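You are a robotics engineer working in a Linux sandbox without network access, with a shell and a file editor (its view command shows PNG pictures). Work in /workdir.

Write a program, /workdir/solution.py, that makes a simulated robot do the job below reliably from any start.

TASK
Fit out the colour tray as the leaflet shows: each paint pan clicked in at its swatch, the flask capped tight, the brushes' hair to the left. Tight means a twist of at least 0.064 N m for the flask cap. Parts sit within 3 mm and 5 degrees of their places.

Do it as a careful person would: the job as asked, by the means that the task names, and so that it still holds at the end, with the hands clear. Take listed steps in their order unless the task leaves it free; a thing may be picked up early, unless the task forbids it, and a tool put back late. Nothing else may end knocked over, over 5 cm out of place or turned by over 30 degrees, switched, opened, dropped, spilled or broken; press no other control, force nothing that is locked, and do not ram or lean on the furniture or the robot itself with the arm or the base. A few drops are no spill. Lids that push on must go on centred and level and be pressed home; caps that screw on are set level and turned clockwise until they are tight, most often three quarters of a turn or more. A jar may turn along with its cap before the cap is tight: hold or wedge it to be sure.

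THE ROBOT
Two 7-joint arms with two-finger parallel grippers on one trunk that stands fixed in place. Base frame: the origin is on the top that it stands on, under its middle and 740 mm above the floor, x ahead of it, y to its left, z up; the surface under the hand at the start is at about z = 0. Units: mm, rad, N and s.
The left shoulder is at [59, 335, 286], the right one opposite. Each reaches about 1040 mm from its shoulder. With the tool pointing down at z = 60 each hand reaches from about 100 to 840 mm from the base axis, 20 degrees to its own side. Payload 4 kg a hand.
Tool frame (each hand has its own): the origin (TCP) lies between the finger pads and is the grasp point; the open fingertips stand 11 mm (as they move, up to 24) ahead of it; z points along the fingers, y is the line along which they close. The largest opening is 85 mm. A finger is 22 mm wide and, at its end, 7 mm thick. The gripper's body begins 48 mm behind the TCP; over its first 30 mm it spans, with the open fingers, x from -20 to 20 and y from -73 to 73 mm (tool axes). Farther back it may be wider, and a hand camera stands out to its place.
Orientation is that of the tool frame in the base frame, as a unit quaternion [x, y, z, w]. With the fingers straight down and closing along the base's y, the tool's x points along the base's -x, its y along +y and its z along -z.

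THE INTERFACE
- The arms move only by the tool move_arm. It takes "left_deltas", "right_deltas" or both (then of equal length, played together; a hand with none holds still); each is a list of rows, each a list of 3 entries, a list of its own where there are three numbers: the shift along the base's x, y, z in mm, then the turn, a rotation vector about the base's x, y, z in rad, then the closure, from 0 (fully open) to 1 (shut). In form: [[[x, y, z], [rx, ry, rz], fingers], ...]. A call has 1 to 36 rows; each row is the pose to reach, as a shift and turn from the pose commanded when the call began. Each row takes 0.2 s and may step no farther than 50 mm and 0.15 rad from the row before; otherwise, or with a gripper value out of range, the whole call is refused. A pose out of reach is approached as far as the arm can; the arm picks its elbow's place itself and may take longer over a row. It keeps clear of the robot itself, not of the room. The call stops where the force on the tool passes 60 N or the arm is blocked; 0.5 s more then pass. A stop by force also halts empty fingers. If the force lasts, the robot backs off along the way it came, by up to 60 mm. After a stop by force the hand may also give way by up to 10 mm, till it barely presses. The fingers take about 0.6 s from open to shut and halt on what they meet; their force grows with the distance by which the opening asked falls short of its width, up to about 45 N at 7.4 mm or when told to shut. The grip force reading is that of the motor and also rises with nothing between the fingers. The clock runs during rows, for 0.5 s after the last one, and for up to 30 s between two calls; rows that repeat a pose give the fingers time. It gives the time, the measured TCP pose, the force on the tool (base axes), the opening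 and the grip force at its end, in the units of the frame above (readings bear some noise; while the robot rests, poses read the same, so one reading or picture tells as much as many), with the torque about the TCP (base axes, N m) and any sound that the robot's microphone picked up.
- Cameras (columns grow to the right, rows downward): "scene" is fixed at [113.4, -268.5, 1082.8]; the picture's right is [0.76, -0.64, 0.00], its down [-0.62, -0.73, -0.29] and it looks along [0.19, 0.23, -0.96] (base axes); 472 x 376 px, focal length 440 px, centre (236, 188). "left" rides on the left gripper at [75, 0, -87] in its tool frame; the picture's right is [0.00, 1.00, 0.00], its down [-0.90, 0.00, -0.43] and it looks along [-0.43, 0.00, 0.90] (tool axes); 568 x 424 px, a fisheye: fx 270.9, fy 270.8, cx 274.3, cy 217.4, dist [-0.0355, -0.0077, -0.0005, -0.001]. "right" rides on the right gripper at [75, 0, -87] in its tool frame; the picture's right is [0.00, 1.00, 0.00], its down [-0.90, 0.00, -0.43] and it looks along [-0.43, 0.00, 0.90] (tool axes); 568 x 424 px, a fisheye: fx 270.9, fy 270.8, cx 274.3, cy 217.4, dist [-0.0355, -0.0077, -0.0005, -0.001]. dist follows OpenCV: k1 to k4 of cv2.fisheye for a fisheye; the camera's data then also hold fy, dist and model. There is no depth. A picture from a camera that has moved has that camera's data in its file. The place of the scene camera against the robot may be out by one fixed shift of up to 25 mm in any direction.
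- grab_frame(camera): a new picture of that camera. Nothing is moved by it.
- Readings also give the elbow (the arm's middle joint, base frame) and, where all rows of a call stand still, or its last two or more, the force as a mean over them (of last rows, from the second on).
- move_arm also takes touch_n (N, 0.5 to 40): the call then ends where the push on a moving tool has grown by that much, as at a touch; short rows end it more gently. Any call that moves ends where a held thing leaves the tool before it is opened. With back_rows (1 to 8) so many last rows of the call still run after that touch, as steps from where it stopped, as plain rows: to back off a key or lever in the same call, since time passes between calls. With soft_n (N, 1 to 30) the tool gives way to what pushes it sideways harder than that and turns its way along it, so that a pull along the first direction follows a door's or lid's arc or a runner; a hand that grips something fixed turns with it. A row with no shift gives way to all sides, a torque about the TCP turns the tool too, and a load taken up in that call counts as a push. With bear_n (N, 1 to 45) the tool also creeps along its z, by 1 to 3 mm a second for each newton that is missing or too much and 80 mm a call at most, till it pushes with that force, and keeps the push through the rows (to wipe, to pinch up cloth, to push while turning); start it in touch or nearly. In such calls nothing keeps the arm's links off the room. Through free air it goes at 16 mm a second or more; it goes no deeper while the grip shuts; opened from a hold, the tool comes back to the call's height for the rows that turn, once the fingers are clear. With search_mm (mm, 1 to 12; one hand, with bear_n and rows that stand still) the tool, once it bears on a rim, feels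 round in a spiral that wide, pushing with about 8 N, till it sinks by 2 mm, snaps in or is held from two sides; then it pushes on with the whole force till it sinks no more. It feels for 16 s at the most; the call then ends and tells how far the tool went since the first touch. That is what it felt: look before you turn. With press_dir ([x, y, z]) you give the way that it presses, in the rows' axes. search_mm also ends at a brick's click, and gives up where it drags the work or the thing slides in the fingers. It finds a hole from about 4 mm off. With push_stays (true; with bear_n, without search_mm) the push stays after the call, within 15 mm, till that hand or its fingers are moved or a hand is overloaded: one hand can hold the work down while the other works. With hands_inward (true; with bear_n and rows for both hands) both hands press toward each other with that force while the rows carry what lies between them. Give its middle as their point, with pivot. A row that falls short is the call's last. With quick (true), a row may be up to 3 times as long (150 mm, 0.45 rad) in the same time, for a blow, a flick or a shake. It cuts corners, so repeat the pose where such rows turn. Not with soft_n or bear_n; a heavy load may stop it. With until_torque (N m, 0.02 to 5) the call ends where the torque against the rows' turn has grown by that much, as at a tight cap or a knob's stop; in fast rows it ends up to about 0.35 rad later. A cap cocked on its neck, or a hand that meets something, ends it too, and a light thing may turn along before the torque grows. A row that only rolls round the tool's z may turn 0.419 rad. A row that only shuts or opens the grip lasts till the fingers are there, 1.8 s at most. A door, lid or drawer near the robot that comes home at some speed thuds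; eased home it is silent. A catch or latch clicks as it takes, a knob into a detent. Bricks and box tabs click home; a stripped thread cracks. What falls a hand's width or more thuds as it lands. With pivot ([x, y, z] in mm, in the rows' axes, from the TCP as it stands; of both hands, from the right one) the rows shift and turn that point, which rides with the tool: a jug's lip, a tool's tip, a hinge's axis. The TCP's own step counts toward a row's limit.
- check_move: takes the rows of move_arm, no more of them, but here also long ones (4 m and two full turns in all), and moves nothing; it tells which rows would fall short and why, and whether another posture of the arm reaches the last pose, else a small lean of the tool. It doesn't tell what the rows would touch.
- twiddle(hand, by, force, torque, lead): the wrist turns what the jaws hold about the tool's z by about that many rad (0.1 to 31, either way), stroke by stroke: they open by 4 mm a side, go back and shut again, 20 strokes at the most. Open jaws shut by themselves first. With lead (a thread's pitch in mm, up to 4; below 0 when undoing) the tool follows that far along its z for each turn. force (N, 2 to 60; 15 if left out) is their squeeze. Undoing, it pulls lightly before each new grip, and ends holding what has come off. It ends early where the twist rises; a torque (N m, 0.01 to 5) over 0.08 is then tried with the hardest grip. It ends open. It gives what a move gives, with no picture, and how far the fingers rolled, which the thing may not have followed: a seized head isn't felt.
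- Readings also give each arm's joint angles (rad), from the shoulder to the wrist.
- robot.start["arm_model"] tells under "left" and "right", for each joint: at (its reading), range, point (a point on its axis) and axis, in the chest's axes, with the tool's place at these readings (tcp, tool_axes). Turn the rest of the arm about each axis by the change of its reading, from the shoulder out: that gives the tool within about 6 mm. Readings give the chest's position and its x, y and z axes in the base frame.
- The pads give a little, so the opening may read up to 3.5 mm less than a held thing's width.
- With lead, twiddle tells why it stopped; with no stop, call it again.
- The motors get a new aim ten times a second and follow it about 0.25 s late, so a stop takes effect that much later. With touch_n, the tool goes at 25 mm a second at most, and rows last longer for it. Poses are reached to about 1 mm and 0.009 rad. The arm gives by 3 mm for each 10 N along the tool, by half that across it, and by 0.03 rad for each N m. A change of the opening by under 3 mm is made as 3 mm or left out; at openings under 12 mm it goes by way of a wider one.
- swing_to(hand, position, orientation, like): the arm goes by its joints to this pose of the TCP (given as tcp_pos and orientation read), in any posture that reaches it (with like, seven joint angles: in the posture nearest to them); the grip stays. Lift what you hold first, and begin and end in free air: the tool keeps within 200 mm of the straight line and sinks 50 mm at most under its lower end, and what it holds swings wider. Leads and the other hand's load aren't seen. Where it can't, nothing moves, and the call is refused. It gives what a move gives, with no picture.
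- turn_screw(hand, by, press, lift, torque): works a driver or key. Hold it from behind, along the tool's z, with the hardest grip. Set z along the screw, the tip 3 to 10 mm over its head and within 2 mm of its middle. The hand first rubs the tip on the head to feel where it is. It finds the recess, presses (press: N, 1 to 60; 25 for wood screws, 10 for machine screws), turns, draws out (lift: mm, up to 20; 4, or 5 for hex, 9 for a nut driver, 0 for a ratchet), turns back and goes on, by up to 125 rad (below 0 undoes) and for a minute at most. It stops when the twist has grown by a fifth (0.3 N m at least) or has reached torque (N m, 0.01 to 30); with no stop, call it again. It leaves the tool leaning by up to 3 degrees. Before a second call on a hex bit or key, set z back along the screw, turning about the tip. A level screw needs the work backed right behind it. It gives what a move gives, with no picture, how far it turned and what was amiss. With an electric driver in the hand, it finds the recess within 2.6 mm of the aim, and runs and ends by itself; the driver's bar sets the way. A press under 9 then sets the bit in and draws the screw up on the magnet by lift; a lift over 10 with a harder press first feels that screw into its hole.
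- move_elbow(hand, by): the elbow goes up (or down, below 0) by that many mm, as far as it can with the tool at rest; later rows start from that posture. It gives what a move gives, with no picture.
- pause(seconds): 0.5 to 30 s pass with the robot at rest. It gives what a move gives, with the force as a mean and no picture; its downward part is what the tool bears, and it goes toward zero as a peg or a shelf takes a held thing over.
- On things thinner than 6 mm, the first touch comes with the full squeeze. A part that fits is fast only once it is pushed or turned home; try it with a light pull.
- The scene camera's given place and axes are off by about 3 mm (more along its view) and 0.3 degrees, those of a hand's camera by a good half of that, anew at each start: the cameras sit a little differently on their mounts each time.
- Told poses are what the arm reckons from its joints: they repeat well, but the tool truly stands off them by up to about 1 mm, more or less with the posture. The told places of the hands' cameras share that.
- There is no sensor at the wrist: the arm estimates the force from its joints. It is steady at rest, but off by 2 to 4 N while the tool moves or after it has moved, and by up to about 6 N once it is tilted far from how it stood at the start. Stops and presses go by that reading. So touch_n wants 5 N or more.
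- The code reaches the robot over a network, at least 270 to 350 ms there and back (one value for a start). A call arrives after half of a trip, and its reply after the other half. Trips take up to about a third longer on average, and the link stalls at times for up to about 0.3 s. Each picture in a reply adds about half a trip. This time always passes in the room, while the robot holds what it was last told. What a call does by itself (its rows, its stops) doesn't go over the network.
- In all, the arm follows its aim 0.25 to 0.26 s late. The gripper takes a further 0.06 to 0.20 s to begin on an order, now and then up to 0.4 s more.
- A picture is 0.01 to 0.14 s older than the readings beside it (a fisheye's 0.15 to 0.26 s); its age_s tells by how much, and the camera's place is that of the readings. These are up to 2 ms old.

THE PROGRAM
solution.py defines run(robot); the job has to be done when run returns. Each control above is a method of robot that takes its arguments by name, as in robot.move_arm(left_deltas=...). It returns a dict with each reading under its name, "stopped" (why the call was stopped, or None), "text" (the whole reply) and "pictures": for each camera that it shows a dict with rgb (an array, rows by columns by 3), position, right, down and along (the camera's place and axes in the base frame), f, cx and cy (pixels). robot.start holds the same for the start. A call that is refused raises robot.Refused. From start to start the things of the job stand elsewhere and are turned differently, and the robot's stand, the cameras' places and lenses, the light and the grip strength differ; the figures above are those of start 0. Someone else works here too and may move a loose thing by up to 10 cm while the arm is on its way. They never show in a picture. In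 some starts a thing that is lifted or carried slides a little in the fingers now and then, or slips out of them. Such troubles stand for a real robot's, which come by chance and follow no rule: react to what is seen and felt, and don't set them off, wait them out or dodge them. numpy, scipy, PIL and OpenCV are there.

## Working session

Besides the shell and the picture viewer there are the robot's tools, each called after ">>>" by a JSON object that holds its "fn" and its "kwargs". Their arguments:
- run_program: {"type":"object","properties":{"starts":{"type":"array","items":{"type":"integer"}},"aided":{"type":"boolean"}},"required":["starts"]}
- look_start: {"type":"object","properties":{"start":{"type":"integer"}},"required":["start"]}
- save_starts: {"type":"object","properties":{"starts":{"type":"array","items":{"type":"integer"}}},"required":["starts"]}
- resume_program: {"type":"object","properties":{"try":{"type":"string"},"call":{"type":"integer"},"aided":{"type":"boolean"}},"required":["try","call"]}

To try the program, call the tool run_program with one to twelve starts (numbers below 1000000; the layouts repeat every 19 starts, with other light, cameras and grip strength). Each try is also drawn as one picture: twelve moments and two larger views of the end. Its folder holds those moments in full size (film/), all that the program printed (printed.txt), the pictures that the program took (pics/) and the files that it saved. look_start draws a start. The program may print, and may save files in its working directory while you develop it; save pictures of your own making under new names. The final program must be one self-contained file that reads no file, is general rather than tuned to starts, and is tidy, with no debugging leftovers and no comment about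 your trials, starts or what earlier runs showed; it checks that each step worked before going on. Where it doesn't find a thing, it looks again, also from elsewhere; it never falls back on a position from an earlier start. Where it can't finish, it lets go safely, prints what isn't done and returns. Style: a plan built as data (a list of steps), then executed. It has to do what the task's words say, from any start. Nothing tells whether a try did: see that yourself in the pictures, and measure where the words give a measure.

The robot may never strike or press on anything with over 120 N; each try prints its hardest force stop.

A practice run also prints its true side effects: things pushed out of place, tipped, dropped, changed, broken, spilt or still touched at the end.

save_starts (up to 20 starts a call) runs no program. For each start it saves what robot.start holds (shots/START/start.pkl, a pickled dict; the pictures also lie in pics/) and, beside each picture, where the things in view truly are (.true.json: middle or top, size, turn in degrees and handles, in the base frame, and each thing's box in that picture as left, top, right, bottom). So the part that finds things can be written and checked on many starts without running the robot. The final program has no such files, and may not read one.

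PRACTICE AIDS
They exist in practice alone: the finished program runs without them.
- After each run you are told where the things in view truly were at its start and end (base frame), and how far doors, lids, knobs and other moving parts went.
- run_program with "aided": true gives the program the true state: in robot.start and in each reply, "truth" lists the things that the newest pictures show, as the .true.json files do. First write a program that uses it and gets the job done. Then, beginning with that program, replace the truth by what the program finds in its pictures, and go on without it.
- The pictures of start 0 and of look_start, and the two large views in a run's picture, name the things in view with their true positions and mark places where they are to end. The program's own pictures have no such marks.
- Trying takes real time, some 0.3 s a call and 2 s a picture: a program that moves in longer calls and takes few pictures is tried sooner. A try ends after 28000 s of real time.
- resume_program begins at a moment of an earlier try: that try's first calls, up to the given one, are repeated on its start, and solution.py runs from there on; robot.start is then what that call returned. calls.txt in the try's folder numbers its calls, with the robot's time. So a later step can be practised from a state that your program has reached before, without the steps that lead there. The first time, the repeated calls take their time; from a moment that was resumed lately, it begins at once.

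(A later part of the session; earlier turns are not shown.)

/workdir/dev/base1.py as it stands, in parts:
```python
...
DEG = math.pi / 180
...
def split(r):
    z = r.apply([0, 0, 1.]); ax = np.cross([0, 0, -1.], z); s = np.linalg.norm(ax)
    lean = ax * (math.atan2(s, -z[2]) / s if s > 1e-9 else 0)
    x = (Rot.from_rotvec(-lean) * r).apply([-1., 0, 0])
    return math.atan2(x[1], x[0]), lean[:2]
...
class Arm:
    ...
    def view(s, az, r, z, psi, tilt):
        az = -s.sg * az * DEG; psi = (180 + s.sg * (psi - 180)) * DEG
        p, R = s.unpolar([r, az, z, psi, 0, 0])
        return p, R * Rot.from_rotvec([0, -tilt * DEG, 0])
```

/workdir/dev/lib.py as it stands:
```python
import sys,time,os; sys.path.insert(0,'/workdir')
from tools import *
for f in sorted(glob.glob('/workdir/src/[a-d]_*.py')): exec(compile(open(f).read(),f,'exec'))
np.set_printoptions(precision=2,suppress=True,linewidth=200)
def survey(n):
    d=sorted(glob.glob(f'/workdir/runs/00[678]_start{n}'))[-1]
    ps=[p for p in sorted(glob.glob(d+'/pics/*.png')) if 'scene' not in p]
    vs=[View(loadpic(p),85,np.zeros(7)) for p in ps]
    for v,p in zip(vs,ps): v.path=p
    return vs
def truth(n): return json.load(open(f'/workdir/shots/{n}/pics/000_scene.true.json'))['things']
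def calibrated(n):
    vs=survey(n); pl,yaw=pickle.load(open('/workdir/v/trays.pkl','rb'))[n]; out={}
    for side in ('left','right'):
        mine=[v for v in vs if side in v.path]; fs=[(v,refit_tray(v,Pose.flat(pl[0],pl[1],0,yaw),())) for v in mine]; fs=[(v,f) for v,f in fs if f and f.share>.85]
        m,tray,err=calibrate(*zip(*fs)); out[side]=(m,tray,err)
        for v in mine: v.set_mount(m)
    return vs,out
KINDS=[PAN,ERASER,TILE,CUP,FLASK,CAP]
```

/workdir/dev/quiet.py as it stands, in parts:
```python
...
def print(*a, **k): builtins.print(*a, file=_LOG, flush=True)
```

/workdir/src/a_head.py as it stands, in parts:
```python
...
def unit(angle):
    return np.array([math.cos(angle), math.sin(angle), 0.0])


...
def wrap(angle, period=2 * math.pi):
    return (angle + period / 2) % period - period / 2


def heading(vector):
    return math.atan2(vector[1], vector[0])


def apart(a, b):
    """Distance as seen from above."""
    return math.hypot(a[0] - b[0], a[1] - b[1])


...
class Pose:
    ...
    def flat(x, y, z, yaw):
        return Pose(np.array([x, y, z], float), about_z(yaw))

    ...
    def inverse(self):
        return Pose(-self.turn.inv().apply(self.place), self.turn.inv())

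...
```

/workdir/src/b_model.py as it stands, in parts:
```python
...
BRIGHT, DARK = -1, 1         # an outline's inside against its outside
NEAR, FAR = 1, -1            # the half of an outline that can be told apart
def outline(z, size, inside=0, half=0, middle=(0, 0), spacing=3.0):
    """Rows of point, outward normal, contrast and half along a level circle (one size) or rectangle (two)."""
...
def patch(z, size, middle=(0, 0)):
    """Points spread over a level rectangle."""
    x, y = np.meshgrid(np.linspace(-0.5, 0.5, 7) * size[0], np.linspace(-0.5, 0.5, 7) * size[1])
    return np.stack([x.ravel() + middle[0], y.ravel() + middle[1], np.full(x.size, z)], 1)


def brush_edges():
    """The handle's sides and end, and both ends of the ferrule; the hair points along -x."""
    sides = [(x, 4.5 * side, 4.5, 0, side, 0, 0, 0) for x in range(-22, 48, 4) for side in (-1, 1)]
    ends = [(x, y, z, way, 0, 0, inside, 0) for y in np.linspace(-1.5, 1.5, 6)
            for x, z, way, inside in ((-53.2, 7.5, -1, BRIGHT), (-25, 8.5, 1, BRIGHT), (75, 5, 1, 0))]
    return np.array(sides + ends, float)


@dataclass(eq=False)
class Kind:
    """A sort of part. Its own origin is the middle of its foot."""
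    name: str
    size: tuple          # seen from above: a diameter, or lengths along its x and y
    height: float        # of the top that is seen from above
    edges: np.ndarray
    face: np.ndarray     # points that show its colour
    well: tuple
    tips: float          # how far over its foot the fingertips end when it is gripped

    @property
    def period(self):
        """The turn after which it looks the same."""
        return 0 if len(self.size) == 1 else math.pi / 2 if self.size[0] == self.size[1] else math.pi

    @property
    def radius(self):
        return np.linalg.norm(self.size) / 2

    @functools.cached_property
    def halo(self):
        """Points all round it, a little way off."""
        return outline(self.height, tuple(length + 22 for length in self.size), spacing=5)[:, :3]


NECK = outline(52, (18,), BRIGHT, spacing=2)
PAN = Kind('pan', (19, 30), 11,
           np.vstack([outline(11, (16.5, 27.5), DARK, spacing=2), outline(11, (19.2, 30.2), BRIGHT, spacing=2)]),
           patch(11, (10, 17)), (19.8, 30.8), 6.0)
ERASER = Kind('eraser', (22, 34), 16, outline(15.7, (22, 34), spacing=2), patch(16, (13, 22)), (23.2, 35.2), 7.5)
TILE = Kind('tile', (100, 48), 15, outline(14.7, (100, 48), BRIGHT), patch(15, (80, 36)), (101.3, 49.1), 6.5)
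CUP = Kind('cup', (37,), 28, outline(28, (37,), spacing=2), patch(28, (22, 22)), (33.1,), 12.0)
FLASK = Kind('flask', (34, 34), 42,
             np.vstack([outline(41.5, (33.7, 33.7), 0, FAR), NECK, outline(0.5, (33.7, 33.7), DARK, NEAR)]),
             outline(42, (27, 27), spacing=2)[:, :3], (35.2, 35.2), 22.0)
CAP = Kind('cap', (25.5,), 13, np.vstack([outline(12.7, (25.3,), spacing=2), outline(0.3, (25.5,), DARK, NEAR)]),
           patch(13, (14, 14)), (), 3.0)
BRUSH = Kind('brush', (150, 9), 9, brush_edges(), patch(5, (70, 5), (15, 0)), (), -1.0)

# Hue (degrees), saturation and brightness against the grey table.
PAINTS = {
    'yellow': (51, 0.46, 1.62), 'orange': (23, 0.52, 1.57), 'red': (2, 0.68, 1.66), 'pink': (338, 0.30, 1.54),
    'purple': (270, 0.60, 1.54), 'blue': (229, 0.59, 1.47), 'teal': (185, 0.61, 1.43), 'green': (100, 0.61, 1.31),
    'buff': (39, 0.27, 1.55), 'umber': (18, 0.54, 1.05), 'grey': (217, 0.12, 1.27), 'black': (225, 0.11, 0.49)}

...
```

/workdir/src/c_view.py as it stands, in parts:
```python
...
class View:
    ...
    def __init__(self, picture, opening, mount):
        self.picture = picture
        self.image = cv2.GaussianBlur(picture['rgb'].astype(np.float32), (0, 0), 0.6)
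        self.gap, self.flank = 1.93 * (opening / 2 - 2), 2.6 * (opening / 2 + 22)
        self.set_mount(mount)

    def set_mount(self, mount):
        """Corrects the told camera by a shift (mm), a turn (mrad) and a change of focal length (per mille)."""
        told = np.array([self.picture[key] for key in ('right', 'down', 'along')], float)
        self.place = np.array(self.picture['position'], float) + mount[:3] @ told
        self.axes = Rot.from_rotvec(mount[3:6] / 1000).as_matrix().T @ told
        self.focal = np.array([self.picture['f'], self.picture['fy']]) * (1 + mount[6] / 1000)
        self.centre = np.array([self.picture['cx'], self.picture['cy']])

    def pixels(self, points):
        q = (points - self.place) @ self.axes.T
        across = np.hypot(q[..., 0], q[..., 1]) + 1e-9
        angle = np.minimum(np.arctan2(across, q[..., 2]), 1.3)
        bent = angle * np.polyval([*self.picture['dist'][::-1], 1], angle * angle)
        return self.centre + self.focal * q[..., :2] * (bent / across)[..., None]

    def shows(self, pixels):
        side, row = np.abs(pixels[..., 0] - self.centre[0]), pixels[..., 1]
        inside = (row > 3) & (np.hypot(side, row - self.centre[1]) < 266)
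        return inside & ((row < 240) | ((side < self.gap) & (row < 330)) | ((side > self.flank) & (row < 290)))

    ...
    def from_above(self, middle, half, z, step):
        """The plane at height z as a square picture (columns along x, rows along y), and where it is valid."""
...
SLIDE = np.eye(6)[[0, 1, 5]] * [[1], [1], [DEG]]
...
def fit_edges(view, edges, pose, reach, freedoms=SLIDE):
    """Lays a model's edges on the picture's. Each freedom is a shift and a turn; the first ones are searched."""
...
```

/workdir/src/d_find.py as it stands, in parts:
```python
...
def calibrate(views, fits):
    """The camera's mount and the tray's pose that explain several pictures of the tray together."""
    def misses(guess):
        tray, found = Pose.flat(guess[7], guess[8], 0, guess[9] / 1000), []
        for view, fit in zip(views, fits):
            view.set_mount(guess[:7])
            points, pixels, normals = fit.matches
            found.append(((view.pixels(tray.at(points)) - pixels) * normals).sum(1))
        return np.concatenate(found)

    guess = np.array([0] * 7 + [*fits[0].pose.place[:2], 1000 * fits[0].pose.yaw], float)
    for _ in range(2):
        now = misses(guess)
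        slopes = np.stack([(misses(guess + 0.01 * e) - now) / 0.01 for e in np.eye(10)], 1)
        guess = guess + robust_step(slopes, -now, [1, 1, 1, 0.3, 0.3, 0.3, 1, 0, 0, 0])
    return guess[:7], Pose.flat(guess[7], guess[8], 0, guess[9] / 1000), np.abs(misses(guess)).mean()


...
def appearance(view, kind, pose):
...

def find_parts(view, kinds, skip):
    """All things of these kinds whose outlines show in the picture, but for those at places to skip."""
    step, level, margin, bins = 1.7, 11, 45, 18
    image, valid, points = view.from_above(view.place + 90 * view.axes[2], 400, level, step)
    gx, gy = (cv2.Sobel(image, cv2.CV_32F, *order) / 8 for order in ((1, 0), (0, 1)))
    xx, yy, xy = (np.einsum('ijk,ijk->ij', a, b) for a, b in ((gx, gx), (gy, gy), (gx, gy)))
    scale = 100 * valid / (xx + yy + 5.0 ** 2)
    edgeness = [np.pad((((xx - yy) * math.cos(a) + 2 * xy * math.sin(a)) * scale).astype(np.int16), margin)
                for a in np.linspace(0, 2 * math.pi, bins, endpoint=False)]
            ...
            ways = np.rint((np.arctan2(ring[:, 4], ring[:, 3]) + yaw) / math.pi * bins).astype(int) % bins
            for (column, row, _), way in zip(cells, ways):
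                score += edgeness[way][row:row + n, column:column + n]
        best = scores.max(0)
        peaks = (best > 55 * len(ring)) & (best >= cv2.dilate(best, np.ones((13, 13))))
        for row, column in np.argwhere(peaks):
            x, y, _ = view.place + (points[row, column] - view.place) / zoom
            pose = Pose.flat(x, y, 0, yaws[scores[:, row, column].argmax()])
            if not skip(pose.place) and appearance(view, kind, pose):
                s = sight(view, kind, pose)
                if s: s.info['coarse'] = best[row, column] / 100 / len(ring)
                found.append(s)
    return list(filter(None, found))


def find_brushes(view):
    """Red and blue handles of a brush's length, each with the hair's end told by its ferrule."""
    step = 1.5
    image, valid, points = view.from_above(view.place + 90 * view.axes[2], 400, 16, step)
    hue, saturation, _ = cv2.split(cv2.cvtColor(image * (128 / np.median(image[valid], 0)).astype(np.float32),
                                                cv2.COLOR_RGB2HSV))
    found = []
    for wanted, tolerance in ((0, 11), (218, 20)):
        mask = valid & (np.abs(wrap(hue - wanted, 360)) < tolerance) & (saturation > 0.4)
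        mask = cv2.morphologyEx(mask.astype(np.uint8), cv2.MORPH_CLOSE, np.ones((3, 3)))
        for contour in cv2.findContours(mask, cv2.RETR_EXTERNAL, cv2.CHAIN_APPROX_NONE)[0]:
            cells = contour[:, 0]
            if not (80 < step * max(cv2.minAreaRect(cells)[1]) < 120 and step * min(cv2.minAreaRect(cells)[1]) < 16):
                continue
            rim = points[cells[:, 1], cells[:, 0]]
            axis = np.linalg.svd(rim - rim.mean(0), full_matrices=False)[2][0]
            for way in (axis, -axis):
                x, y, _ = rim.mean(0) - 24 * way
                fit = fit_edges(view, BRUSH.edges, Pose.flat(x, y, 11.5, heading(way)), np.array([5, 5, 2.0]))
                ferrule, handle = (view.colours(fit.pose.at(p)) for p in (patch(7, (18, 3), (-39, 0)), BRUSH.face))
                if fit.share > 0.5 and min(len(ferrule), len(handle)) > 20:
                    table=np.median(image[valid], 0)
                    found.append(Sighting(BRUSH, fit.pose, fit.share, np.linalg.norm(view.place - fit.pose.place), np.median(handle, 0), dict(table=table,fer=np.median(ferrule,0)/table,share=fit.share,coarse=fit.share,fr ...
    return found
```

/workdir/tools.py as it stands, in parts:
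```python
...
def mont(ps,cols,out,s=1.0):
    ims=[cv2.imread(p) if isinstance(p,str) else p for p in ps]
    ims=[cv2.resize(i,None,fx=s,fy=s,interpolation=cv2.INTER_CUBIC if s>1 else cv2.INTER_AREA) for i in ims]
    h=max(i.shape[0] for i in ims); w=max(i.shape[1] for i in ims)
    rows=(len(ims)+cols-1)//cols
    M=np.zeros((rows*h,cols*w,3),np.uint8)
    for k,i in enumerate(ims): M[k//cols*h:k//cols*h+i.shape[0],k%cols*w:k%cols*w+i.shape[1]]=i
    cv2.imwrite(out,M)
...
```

```bash
cd /workdir && python3 - <<'EOF'
s=open('/workdir/src/b_model.py').read()
s=s.replace("""    face: np.ndarray     # points that show its colour
    well: tuple
    tips: float          # how far over its foot the fingertips end when it is gripped
""","""    face: np.ndarray     # points that show its colour
    tips: float          # how far over its foot the fingertips end when it is gripped
    well: tuple = ()
    warm: np.ndarray = None          # points that are brass or brown
    brightness: tuple = (0.2, 9)     # of the face, against the table
    saturation: float = 1.0          # at most
    mottle: float = 1.0              # at most
""")
a=s.index("NECK = outline"); b=s.index("# Hue (degrees)")
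s=s[:a]+'''NECK = outline(52, (18,), BRIGHT, spacing=2)
PAN = Kind('pan', (19, 30), 11,
           np.vstack([outline(11, (16.5, 27.5), DARK, spacing=2), outline(11, (19.2, 30.2), BRIGHT, spacing=2)]),
           patch(11, (10, 17)), 6.0, (19.8, 30.8), mottle=0.15)
ERASER = Kind('eraser', (22, 34), 16, outline(15.7, (22, 34), spacing=2), patch(16, (13, 22)), 7.5, (23.2, 35.2),
              brightness=(1.3, 2.6), saturation=0.25, mottle=0.05)
TILE = Kind('tile', (100, 48), 15, outline(14.7, (100, 48), BRIGHT), patch(15, (80, 36)), 6.5, (101.3, 49.1),
            brightness=(1.5, 9), saturation=0.2)
CUP = Kind('cup', (37,), 28, outline(28, (37,), spacing=2), patch(28, (22, 22)), 12.0, (33.1,),
           warm=patch(28, (22, 22)))
FLASK = Kind('flask', (34, 34), 42,
             np.vstack([outline(41.5, (33.7, 33.7), 0, FAR), NECK, outline(0.5, (33.7, 33.7), DARK, NEAR)]),
             outline(42, (27, 27), spacing=2)[:, :3], 22.0, (35.2, 35.2),
             warm=patch(52, (11, 11)), brightness=(0, 1.5), saturation=0.5)
CAP = Kind('cap', (25.5,), 13, np.vstack([outline(12.7, (25.3,), spacing=2), outline(0.3, (25.5,), DARK, NEAR)]),
           patch(13, (14, 14)), 3.0, warm=patch(13, (14, 14)), mottle=0.085)
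BRUSH = Kind('brush', (150, 9), 9, brush_edges(), patch(5, (70, 5), (15, 0)), -1.0, warm=patch(5, (10, 2), (-61, 0)))

'''+s[b:]
open('/workdir/src/b_model.py','w').write(s)
s=open('/workdir/src/d_find.py').read()
a=s.index('@dataclass\nclass Sighting'); b=s.index('def find_parts')
s=s[:a]+'''@dataclass
class Sighting:
    kind: Kind
    pose: Pose
    tint: np.ndarray     # its colour, as tint_of gives it
    quality: float
    distance: float


def hsv(colour):
    return cv2.cvtColor(np.float32([[colour]]), cv2.COLOR_RGB2HSV)[0, 0]


def tint_of(hue, saturation, brightness):
    """A colour as a point, so that like colours lie close together."""
    return saturation * unit(hue * DEG) + 0.5 * math.log(brightness + 0.01) * UP


def tint_at(view, kind, pose):
    """The colour of what lies at this pose, or None if it doesn't look like a thing of this kind on the table."""
    face, around = view.colours(pose.at(kind.face)), view.colours(pose.at(kind.halo))
    if len(face) < 30 or len(around) < 10:
        return None
    colour, table = np.median(face, 0), np.median(around, 0)
    if kind is BRUSH:
        table = view.grey
    elif np.mean(np.linalg.norm(around - table, axis=1) < 0.25 * np.linalg.norm(table)) < 0.4:
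        return None
    hue, saturation, brightness = hsv(colour / (table + 1))
    mottle = np.linalg.norm(face - colour, axis=1).mean() / (np.linalg.norm(colour) + 20)
    if (hsv(table / view.grey)[1] > 0.2 or saturation > kind.saturation or mottle > kind.mottle
            or not kind.brightness[0] < brightness < kind.brightness[1]):
        return None
    if kind.warm is not None:
        warm = view.colours(pose.at(kind.warm))
        warm_hue, warm_saturation, _ = hsv(np.median(warm, 0) / (table + 1)) if len(warm) else (0, 0, 0)
        if not 15 < warm_hue < 55 or warm_saturation < 0.3:
            return None
    return tint_of(hue, saturation, brightness)


def sight(view, kind, pose, reach=(3, 3, 6), quality=None):
    """A thing of this kind lying near this pose, or None."""
    freedoms = SLIDE if kind.period else SLIDE[:2]
    fit = fit_edges(view, kind.edges, pose, np.array(reach[:len(freedoms)], float), freedoms)
    tint = tint_at(view, kind, fit.pose) if fit.share > 0.3 and fit.seen > 0.8 else None
    if tint is None:
        return None
    return Sighting(kind, fit.pose, tint, quality or fit.share, np.linalg.norm(view.place - fit.pose.place))


'''+s[b:]
s=s.replace('''            if not skip(pose.place) and appearance(view, kind, pose):
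                s = sight(view, kind, pose)
                if s: s.info['coarse'] = best[row, column] / 100 / len(ring)
                found.append(s)
''','''            if not skip(pose.place) and tint_at(view, kind, pose) is not None:
                found.append(sight(view, kind, pose, quality=best[row, column] / 100 / len(ring)))
''')
a=s.index('def find_brushes')
s=s[:a]+'''def find_brushes(view):
    """Red and blue handles of a brush's length that have hair at one end."""
    step = 1.5
    image, valid, points = view.from_above(view.place + 90 * view.axes[2], 400, 16, step)
    hue, saturation, _ = cv2.split(cv2.cvtColor(image / view.grey, cv2.COLOR_RGB2HSV))
    found = []
    for wanted, tolerance in ((0, 11), (218, 20)):
        mask = valid & (np.abs(wrap(hue - wanted, 360)) < tolerance) & (saturation > 0.4)
        mask = cv2.morphologyEx(mask.astype(np.uint8), cv2.MORPH_CLOSE, np.ones((3, 3)))
        for contour in cv2.findContours(mask, cv2.RETR_EXTERNAL, cv2.CHAIN_APPROX_NONE)[0]:
            thickness, length = step * np.sort(cv2.minAreaRect(contour)[1])
            if 80 < length < 120 and thickness < 16:
                rim = points[contour[:, 0, 1], contour[:, 0, 0]]
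                axis = np.linalg.svd(rim - rim.mean(0), full_matrices=False)[2][0]
                for way in (axis, -axis):
                    x, y, _ = rim.mean(0) - 24 * way
                    found.append(sight(view, BRUSH, Pose.flat(x, y, 11.5, heading(way)), (3, 3, 1)))
    return list(filter(None, found))


def merge(sightings):
    """One sighting for each thing; its quality rises with the number of pictures that agree on it."""
    groups = []
    for one in sorted(sightings, key=lambda one: -one.quality):
        for group in groups:
            if group[0].kind is one.kind and apart(group[0].pose.place, one.pose.place) < 9:
                group.append(one)
                break
        else:
            groups.append([one])
    merged = []
    for group in groups:
        best = max(group, key=lambda one: one.quality - one.distance / 1000)
        quality = group[0].quality + 0.1 * min(len(group) - 1, 2)
        merged.append(Sighting(best.kind, best.pose, np.median([one.tint for one in group], 0), quality, best.distance))
    return merged


'''
open('/workdir/src/d_find.py','w').write(s)
s=open('/workdir/src/c_view.py').read()
s=s.replace('''        self.set_mount(mount)

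''','''        self.set_mount(mount)

    @functools.cached_property
    def grey(self):
        """The colour of the table, which is the commonest of the dull colours in the picture."""
        colours = self.image[4:240:4, 100:460:4].reshape(-1, 3)
        dull = (np.ptp(colours, axis=1) < 0.4 * colours.max(1)) & (colours.min(1) > 40) & (colours.max(1) < 215)
        return np.median(colours[dull] if dull.any() else colours, 0) + 1

''')
s=s.replace('''Corrects the told camera by a shift (mm), a turn (mrad) and a change of focal length (per mille).''','Corrects the told camera by a shift (mm) and a turn (mrad) in its own axes.')
s=s.replace('''        self.focal = np.array([self.picture['f'], self.picture['fy']]) * (1 + mount[6] / 1000)
        self.centre = np.array([self.picture['cx'], self.picture['cy']])
''','').replace('''        self.gap, self.flank''','''        self.focal, self.centre = np.array([[picture['f'], picture['fy']], [picture['cx'], picture['cy']]])
        self.gap, self.flank''').replace('mount[3:6]','mount[3:]')
open('/workdir/src/c_view.py','w').write(s)
s=open('/workdir/src/d_find.py').read()
s=s.replace("Pose.flat(guess[7], guess[8], 0, guess[9] / 1000)","Pose.flat(guess[6], guess[7], 0, guess[8] / 1000)").replace("guess[:7]","guess[:6]").replace("[0] * 7","[0] * 6").replace("np.eye(10)","np.eye(9)").replace("0.3, 0.3, 0.3, 1, 0, 0, 0]","0.3, 0.3, 0.3, 0, 0, 0]")
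open('/workdir/src/d_find.py','w').write(s)
EOF
sed -i 's/np.zeros(7)/np.zeros(6)/' dev/lib.py
cat > dev/t2.py <<'EOF'
exec(open('dev/lib.py').read())
cv2.setNumThreads(1)
for n in map(int,sys.argv[1:]):
    vs,cal=calibrated(n); t0=time.process_time(); rows=[]
    for i,v in enumerate(vs):
        for s in find_parts(v,KINDS,lambda p:(abs(cal['left'][1].inverse().at(p)[:2])<[160,100]).all() or not(-70<p[0]<620))+find_brushes(v): rows.append((s.kind.name,s.pose.place,s.pose.yaw,s.tint,s.quality,s.distance))
    pickle.dump((rows,cal['left'][1].place,cal['left'][1].yaw),open(f'v/s{n}.pkl','wb'))
    print(n,len(rows),'%.2fs'%((time.process_time()-t0)/len(vs)))
EOF
cat >> dev/lib.py <<'EOF'
KN={k.name:k for k in KINDS+[BRUSH]}
def sightings(n):
    rows,pl,yaw=pickle.load(open(f'/workdir/v/s{n}.pkl','rb'))
    return [Sighting(KN[k],Pose.flat(*p,y),t,q,d) for k,p,y,t,q,d in rows],Pose.flat(*pl,yaw)
EOF
(timeout 280 python3 dev/t2.py 0 1 2 3 4 5 6 7 8 9 > v/o1.txt &  timeout 280 python3 dev/t2.py 10 11 12 13 14 15 16 17 18 > v/o2.txt; wait); cat v/o1.txt v/o2.txt | tr '\n' ';'; cat > dev/t7.py <<'EOF'
exec(open('dev/lib.py').read())
for n in range(19):
    S,tray=sightings(n); M=merge(S); T=truth(n); out=[]
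    for k in KN.values():
        ms=sorted([m for m in M if m.kind is k],key=lambda m:-m.quality)
        if k is PAN:
            d=[min(np.linalg.norm(m.tint-tint_of(*c)) for c in PAINTS.values()) for m in ms]
            out.append('pan '+' '.join('%d/%d'%(m.quality*100,x*100) for m,x in list(zip(ms,d))[9:])); continue
        out.append(k.name+' '+' '.join('%d%s'%(m.quality*100,'*' if any(k.name in t['name'] and apart(t['centre'],m.pose.place)<7 for t in T) else '(%d,%d)'%tuple(m.pose.place[:2])) for m in ms[:4]))
    print(n,' | '.join(out))
EOF
python3 dev/t7.py
```

```text
0 115 0.46s;1 102 0.55s;2 115 0.45s;3 113 0.50s;4 121 0.43s;5 126 0.47s;6 113 0.44s;7 107 0.42s;8 132 0.52s;9 107 0.54s;10 106 0.52s;11 118 0.46s;12 150 0.60s;13 111 0.71s;14 129 0.43s;15 115 0.45s;16 114 0.55s;17 121 0.45s;18 99 0.50s;0 pan 98/1 96/2 90/3 75/14 71/15 68/25 68/17 68/21 65/43 62/27 61/34 60/19 59/26 57/23 55/13 55/36 | eraser 99* 69(262,123) 58(41,16) 57(464,-438) | tile 101* | cup 114* 105* 80(292,303) 80(349,304) | flask 91* | cap 116(191,-343) 96(450,-264) 95(357,319) 80(148,-269) | brush 89* 72*
1 pan 95/5 92/11 86/4 84/16 73/17 70/22 59/23 56/19 | eraser 99* 96(208,188) 95(275,270) 62(41,16) | tile 88* | cup 115* 112* 89(354,405) 80(294,395) | flask 88* | cap 101(219,-213) 99(107,-223) 87(481,-150) 71(486,140) | brush 88* 76*
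2 pan 92/0 85/0 82/14 82/3 74/14 71/1 68/17 65/18 61/21 56/31 55/7 55/12 | eraser 96* 80(184,335) 67(312,387) 57(38,14) | tile 107* 68(598,114) | cup 114* 114* 72(298,499) 70(355,499) | flask 97* 55(306,579) | cap 115(119,-157) 106(348,-141) 79(481,276) 59(72,446) | brush 82*
3 pan 98/2 97/1 95/3 76/19 70/26 65/22 61/13 59/17 57/11 | eraser 103* 57(41,16) 56(38,-15) | tile 98* | cup 114* 114* 81(297,397) 79(350,397) | flask 86* | cap 103(151,-243) 103(220,-234) 84(198,336) 79(293,320) | brush 95* 78*
4 pan 98/1 96/1 95/0 81/7 74/15 64/5 61/31 61/18 59/24 58/7 58/36 57/18 57/8 56/26 55/18 55/62 55/32 | eraser 98* 65(323,66) 56(39,13) | tile 104* | cup 114* 113* 91(296,251) 91(351,252) | flask 94* | cap 113(217,-399) 94(488,-262) 93(371,-417) 72(496,-277) | brush 104* 100* 82(482,-183)
5 pan 97/8 94/4 92/1 92/11 76/19 74/27 72/24 70/26 70/24 68/24 66/25 65/31 64/10 64/28 63/27 63/36 62/34 61/18 60/32 58/28 58/25 58/16 57/18 56/31 55/17 55/33 55/17 | eraser 110* 99(229,168) 86(100,178) | tile 106* 59(496,-50) | cup 113* 105* 84(244,352) 83(206,356) | flask 94* 56(499,107) | cap 113(184,-388) 87(257,368) 85(411,-355) 80(284,286) | brush 110* 110*
6 pan 97/1 96/12 96/9 78/16 71/10 71/13 63/9 63/14 61/22 59/26 57/26 57/8 57/14 | eraser 105* 70(72,-222) 64(311,225) 55(39,16) | tile 96* | cup 113* 112* 78(295,396) 72(339,395) | flask 92* | cap 102(147,-300) 91(456,-237) 78(226,390) 72(182,64) | brush 101* 80*
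7 pan 96/1 93/6 90/12 89/2 83/12 66/26 64/25 58/12 | eraser 106* 56(41,16) 55(547,566) | tile 108* | cup 114* 83(297,300) 82(307,323) 79(350,304) | flask 98* | cap 116(183,-306) 115(388,-262) 83(299,318) 60(439,281) | brush 103* 95*
8 pan 102/1 101/1 100/1 95/0 67/27 57/55 55/25 55/20 55/18 55/27 55/8 | eraser 102* 97(196,224) 94(262,274) 59(39,16) | tile 99* | cup 114* 113* 89(299,404) 76(351,397) | flask 86* | cap 102(105,-230) 98(349,-204) 91(223,-311) 80(308,267) | brush 114* 92*
9 pan 98/2 94/14 93/4 87/6 76/14 72/15 69/33 68/23 64/26 57/11 56/62 56/9 56/8 | eraser 110* | tile 103* | cup 114* 102* 90(284,303) 80(223,-272) | flask 83* | cap 117(223,-288) 108(379,-335) 62(389,-351) 61(282,100) | brush 84* 74*
10 pan 92/3 92/0 92/17 84/2 74/16 69/6 64/6 61/27 57/20 55/26 | eraser 99* 96(196,45) 76(337,142) 70(146,41) | tile  | cup 110* 110* 102(295,251) 77(152,-325) | flask 76* | cap 111(160,-342) 106(357,267) 106(297,267) 87(488,-344) | brush 84* 66*
11 pan 94/9 94/6 86/3 80/18 79/15 74/12 70/17 67/22 66/14 60/6 59/17 58/16 58/23 | eraser 106* 81(313,147) | tile 101* 57(591,-259) | cup 115* 115* 99(351,299) 89(296,299) | flask 88* | cap 113(393,-257) 111(352,-173) 109(273,-443) 61(346,-192) | brush 106* 88*
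12 pan 99/9 96/4 95/14 91/16 75/28 66/24 66/35 65/19 64/20 63/25 63/9 62/12 62/17 60/35 59/23 58/17 58/6 58/26 57/15 56/28 56/23 56/21 56/17 | eraser 105(244,101) 105* 70(167,125) | tile 85* | cup 114* 111* 103(257,300) 79(245,299) | flask 94* 59(506,77) | cap 111(302,-320) 110(20,-231) 88(257,316) 77(318,288) | brush 99* 98*
13 pan 98/6 96/3 96/3 89/10 70/13 65/9 56/51 55/15 | eraser 104* 86(338,209) 70(258,295) 59(38,14) | tile 103* | cup 114* 112* 77(297,395) 74(221,-207) | flask 73* | cap 117(221,-220) 86(391,-291) 62(407,348) 59(368,278) | brush 103* 91*
14 pan 100/3 97/0 96/1 94/17 69/36 69/17 67/13 67/22 64/28 64/26 60/15 60/24 60/24 59/22 57/29 56/8 | eraser 111* 57(41,-17) 55(38,17) | tile 80* | cup 114* 113* 101(295,301) 87(348,304) | flask 86* | cap 115(247,-331) 102(296,320) 99(424,-286) 97(343,-347) | brush 94* 85*
15 pan 99/3 98/0 97/3 91/0 74/15 74/14 65/9 64/15 63/20 60/20 60/5 58/28 58/24 58/7 55/9 | eraser 98* 97(319,95) 70(318,91) | tile 100* | cup 114* 102* 92(293,302) 78(214,-319) | flask 84* | cap 114(206,-339) 90(142,-26) 63(352,245) 62(139,-8) | brush 101* 66*
16 pan 102/1 95/3 93/3 89/1 66/26 65/11 63/24 59/22 55/37 55/14 | eraser 103* 81(370,265) 60(256,286) | tile 109* | cup 114* 112* 75(218,-308) 75(295,395) | flask 84* | cap 115(210,-327) 78(167,34) 69(501,166) 67(356,354) | brush 88* 85*
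17 pan 101/16 99/2 99/0 95/2 65/16 58/22 57/24 55/20 | eraser 106* 57(40,17) | tile 113* 56(587,-97) | cup 112* 97(215,-260) 83* 78(349,305) | flask 83* | cap 115(214,-276) 82(212,226) 60(428,236) 57(302,-376) | brush 93* 87*
18 pan 99/11 97/4 94/1 82/15 77/10 67/21 62/27 62/19 59/12 58/7 58/27 57/27 55/10 55/6 | eraser 108* 84(166,132) 68(304,158) 64(40,16) | tile 101* | cup 104* 104* 82(348,301) 81(281,306) | flask 77* | cap 111(216,-429) 97(181,-216) 89(145,-128) 57(474,211) | brush 66*
```

```bash
cd /workdir && cat > dev/t8.py <<'EOF'
exec(open('dev/lib.py').read())
def dbg(n,name,kind,which=0):
    vs,cal=calibrated(n); t=[t for t in truth(n) if name in t['name']][which]; print(n,t['name'],t['centre']); ims=[]
    for v in vs:
        pose=Pose.flat(*t['centre'][:2],11.5 if kind is BRUSH else 0,t['yaw']*DEG); u=v.pixels(pose.at([0,0,kind.height]))
        if not v.shows(u) or np.linalg.norm(v.place-pose.place)>600: continue
        fr=SLIDE if kind.period else SLIDE[:2]; f=fit_edges(v,kind.edges,pose,np.array([3.,3,3])[:len(fr)],fr)
        face, around = v.colours(f.pose.at(kind.face)), v.colours(f.pose.at(kind.halo))
        if len(face)<5: continue
        table=np.median(around,0); print('  ',v.path[-13:],'share %.2f seen %.2f'%(f.share,f.seen),tint_at(v,kind,f.pose),'free %.2f'%np.mean(np.linalg.norm(around - table, axis=1) < 0.25 * np.linalg.norm(table)),table,v.grey,hsv(np.median(face,0)/table), hsv(np.median(v.colours(f.pose.at(kind.warm)),0)/v.grey) if kind.warm is not None else '')
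        ims.append(cv2.resize(cv2.getRectSubPix(v.picture['rgb'][:,:,::-1].copy(),(130,90),(float(u[0]),float(u[1]))),None,fx=2,fy=2,interpolation=cv2.INTER_CUBIC))
    return (ims+[np.zeros((9,9,3),np.uint8)]*6)[:6]
ims=dbg(7,'cup',CUP,0)+dbg(2,'red pocket',BRUSH)+dbg(18,'red pocket',BRUSH)+dbg(10,'tile',TILE)
mont(ims,6,'v/a.png')
EOF
python3 dev/t8.py
```

```text
7 brass dipper cup [389.0, -264.0, 14.0]
   000_right.png share 0.76 seen 1.00 [0.39 0.4  0.38] free 1.00 [117.94 118.47 119.66] [120.12 119.5  118.11] [45.36  0.56  2.16] [45.91  0.55  2.12]
   006_right.png share 0.81 seen 1.00 [0.46 0.37 0.45] free 1.00 [101.11 102.42 103.2 ] [101.57 101.46 100.48] [39.02  0.59  2.5 ] [39.71  0.57  2.49]
   009_right.png share 0.69 seen 1.00 [0.44 0.4  0.32] free 0.81 [88.59 91.9  95.76] [113.94 115.29 116.78] [42.47  0.6   1.92] [43.97  0.58  1.49]
   015_right.png share 0.71 seen 1.00 [ 0.75  0.55 -0.03] free 0.78 [100.99 104.39 106.98] [126.58 127.77 131.38] [36.56  0.93  0.94] [37.51  0.93  0.75]
   /026_left.png share 0.64 seen 1.00 [ 0.76  0.6  -0.16] free 0.78 [93.08 96.04 96.19] [140.95 143.74 146.56] [38.14  0.97  0.73] [38.62  0.97  0.48]
2 red pocket brush [519.0, 120.0, 16.0]
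   /000_left.png share 0.61 seen 1.00 None free 0.87 [100.07  92.05  90.39] [151.03 146.64 150.24] [3.74 0.51 1.66] [45.34  0.14  0.77]
   000_right.png share 0.83 seen 1.00 None free 0.86 [92.72 79.81 79.87] [117.64 114.13 117.51] [8.82 0.44 1.67] [25.73  0.11  0.91]
   005_right.png share 0.67 seen 0.78 None free 0.67 [102.7  100.72  94.54] [79.73 79.94 81.57] [4.06 0.71 1.56] [nan nan nan]
   008_right.png share 0.73 seen 0.76 None free 0.71 [89.05 87.05 62.6 ] [ 98.79 101.3  105.43] [4.49 0.65 1.33] [nan nan nan]
   /019_left.png share 0.76 seen 1.00 [0.67 0.04 0.03] free 0.90 [107.33 103.71 100.99] [145.93 140.8  143.85] [2.12 0.66 1.44] [23.76  0.51  0.57]
   /029_left.png share 0.73 seen 0.89 None free 0.78 [94.17 84.21 84.82] [124.22 116.5  119.43] [5.98 0.52 1.81] [nan nan nan]
18 red pocket brush [519.0, -80.0, 16.0]
   /000_left.png share 0.63 seen 1.00 None free 0.93 [136.76 134.38 121.38] [181.08 179.09 177.38] [0.08 0.55 1.49] [21.52  0.24  0.84]
   000_right.png share 0.52 seen 1.00 None free 0.68 [124.16 123.51 106.79] [116.83 115.37 110.3 ] [4.12 0.69 1.68] [19.57  0.17  1.25]
   006_right.png share 0.78 seen 1.00 None free 0.74 [139.18 132.7  112.37] [119.31 117.89 112.91] [2.78 0.66 1.52] [19.89  0.24  1.13]
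   015_right.png share 0.78 seen 1.00 None free 0.86 [126.53 117.75 110.91] [169.68 166.39 164.13] [2.41 0.38 1.54] [23.46  0.14  0.84]
   /018_left.png share 0.50 seen 0.89 [0.66 0.05 0.06] free 0.86 [143.42 141.31 122.19] [189.01 188.3  187.12] [359.68   0.61   1.49] [24.61  0.42  0.72]
   /021_left.png share 0.71 seen 0.89 [ 0.71  0.11 -0.17] free 0.71 [114.43 109.7  100.64] [190.26 191.8  191.7 ] [7.88 0.68 1.17] [23.44  0.48  0.44]
10 china mixing tile [533.0, -457.0, 8.0]
   000_right.png share 1.00 seen 1.00 [-0.    0.01  0.51] free 0.43 [59.39 60.16 60.6 ] [94.32 93.28 90.89] [99.52  0.01  2.8 ] 
   006_right.png share 1.00 seen 0.66 None free 0.37 [37.17 40.3  42.29] [106.2  107.93 111.14] [27.08  0.1   3.5 ] 
   014_right.png share 1.00 seen 1.00 [-0.03 -0.02  0.6 ] free 0.67 [45.69 45.35 43.8 ] [144.83 148.14 154.16] [216.09   0.03   3.35] 
numpy/_core/fromnumeric.py:3860: RuntimeWarning: Mean of empty slice.
  return _methods._mean(a, axis=axis, dtype=dtype,
numpy/_core/_methods.py:136: RuntimeWarning: invalid value encountered in divide
  ret = um.true_divide(
```

```bash
cd /workdir; ls; ls src dev runs; wc -l src/*.py
```

```text
ba009.pkl
dev
pics
runs
shots
solution.py
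src
start0
tools.py
v
dev:
ba.py
base0.py
base1.py
e1.py
e2.py
e3.py
e4.py
e5.py
e6.py
lib.py
m1.py
m5.py
m6.py
m7.py
m8.py
m9.py
meas.py
meas2.py
meas3.py
quiet.py
showlog.py
t1.py
t2.py
t3.py
t4.py
t5.py
t6.py
t7.py
t8.py

runs:
002_start18
003_start18
004_start4
005_start12
005_start2
006_start12
006_start2
007_start0
007_start1
007_start3
007_start4
007_start5
007_start6
007_start7
007_start8
007_start9
008_start10
008_start11
008_start13
008_start14
008_start15
008_start16
008_start17
008_start18
009_start4
010_start0
011_start0

src:
a_head.py
b_model.py
c_view.py
d_find.py
   65 src/a_head.py
  106 src/b_model.py
  118 src/c_view.py
  179 src/d_find.py
  468 total
```

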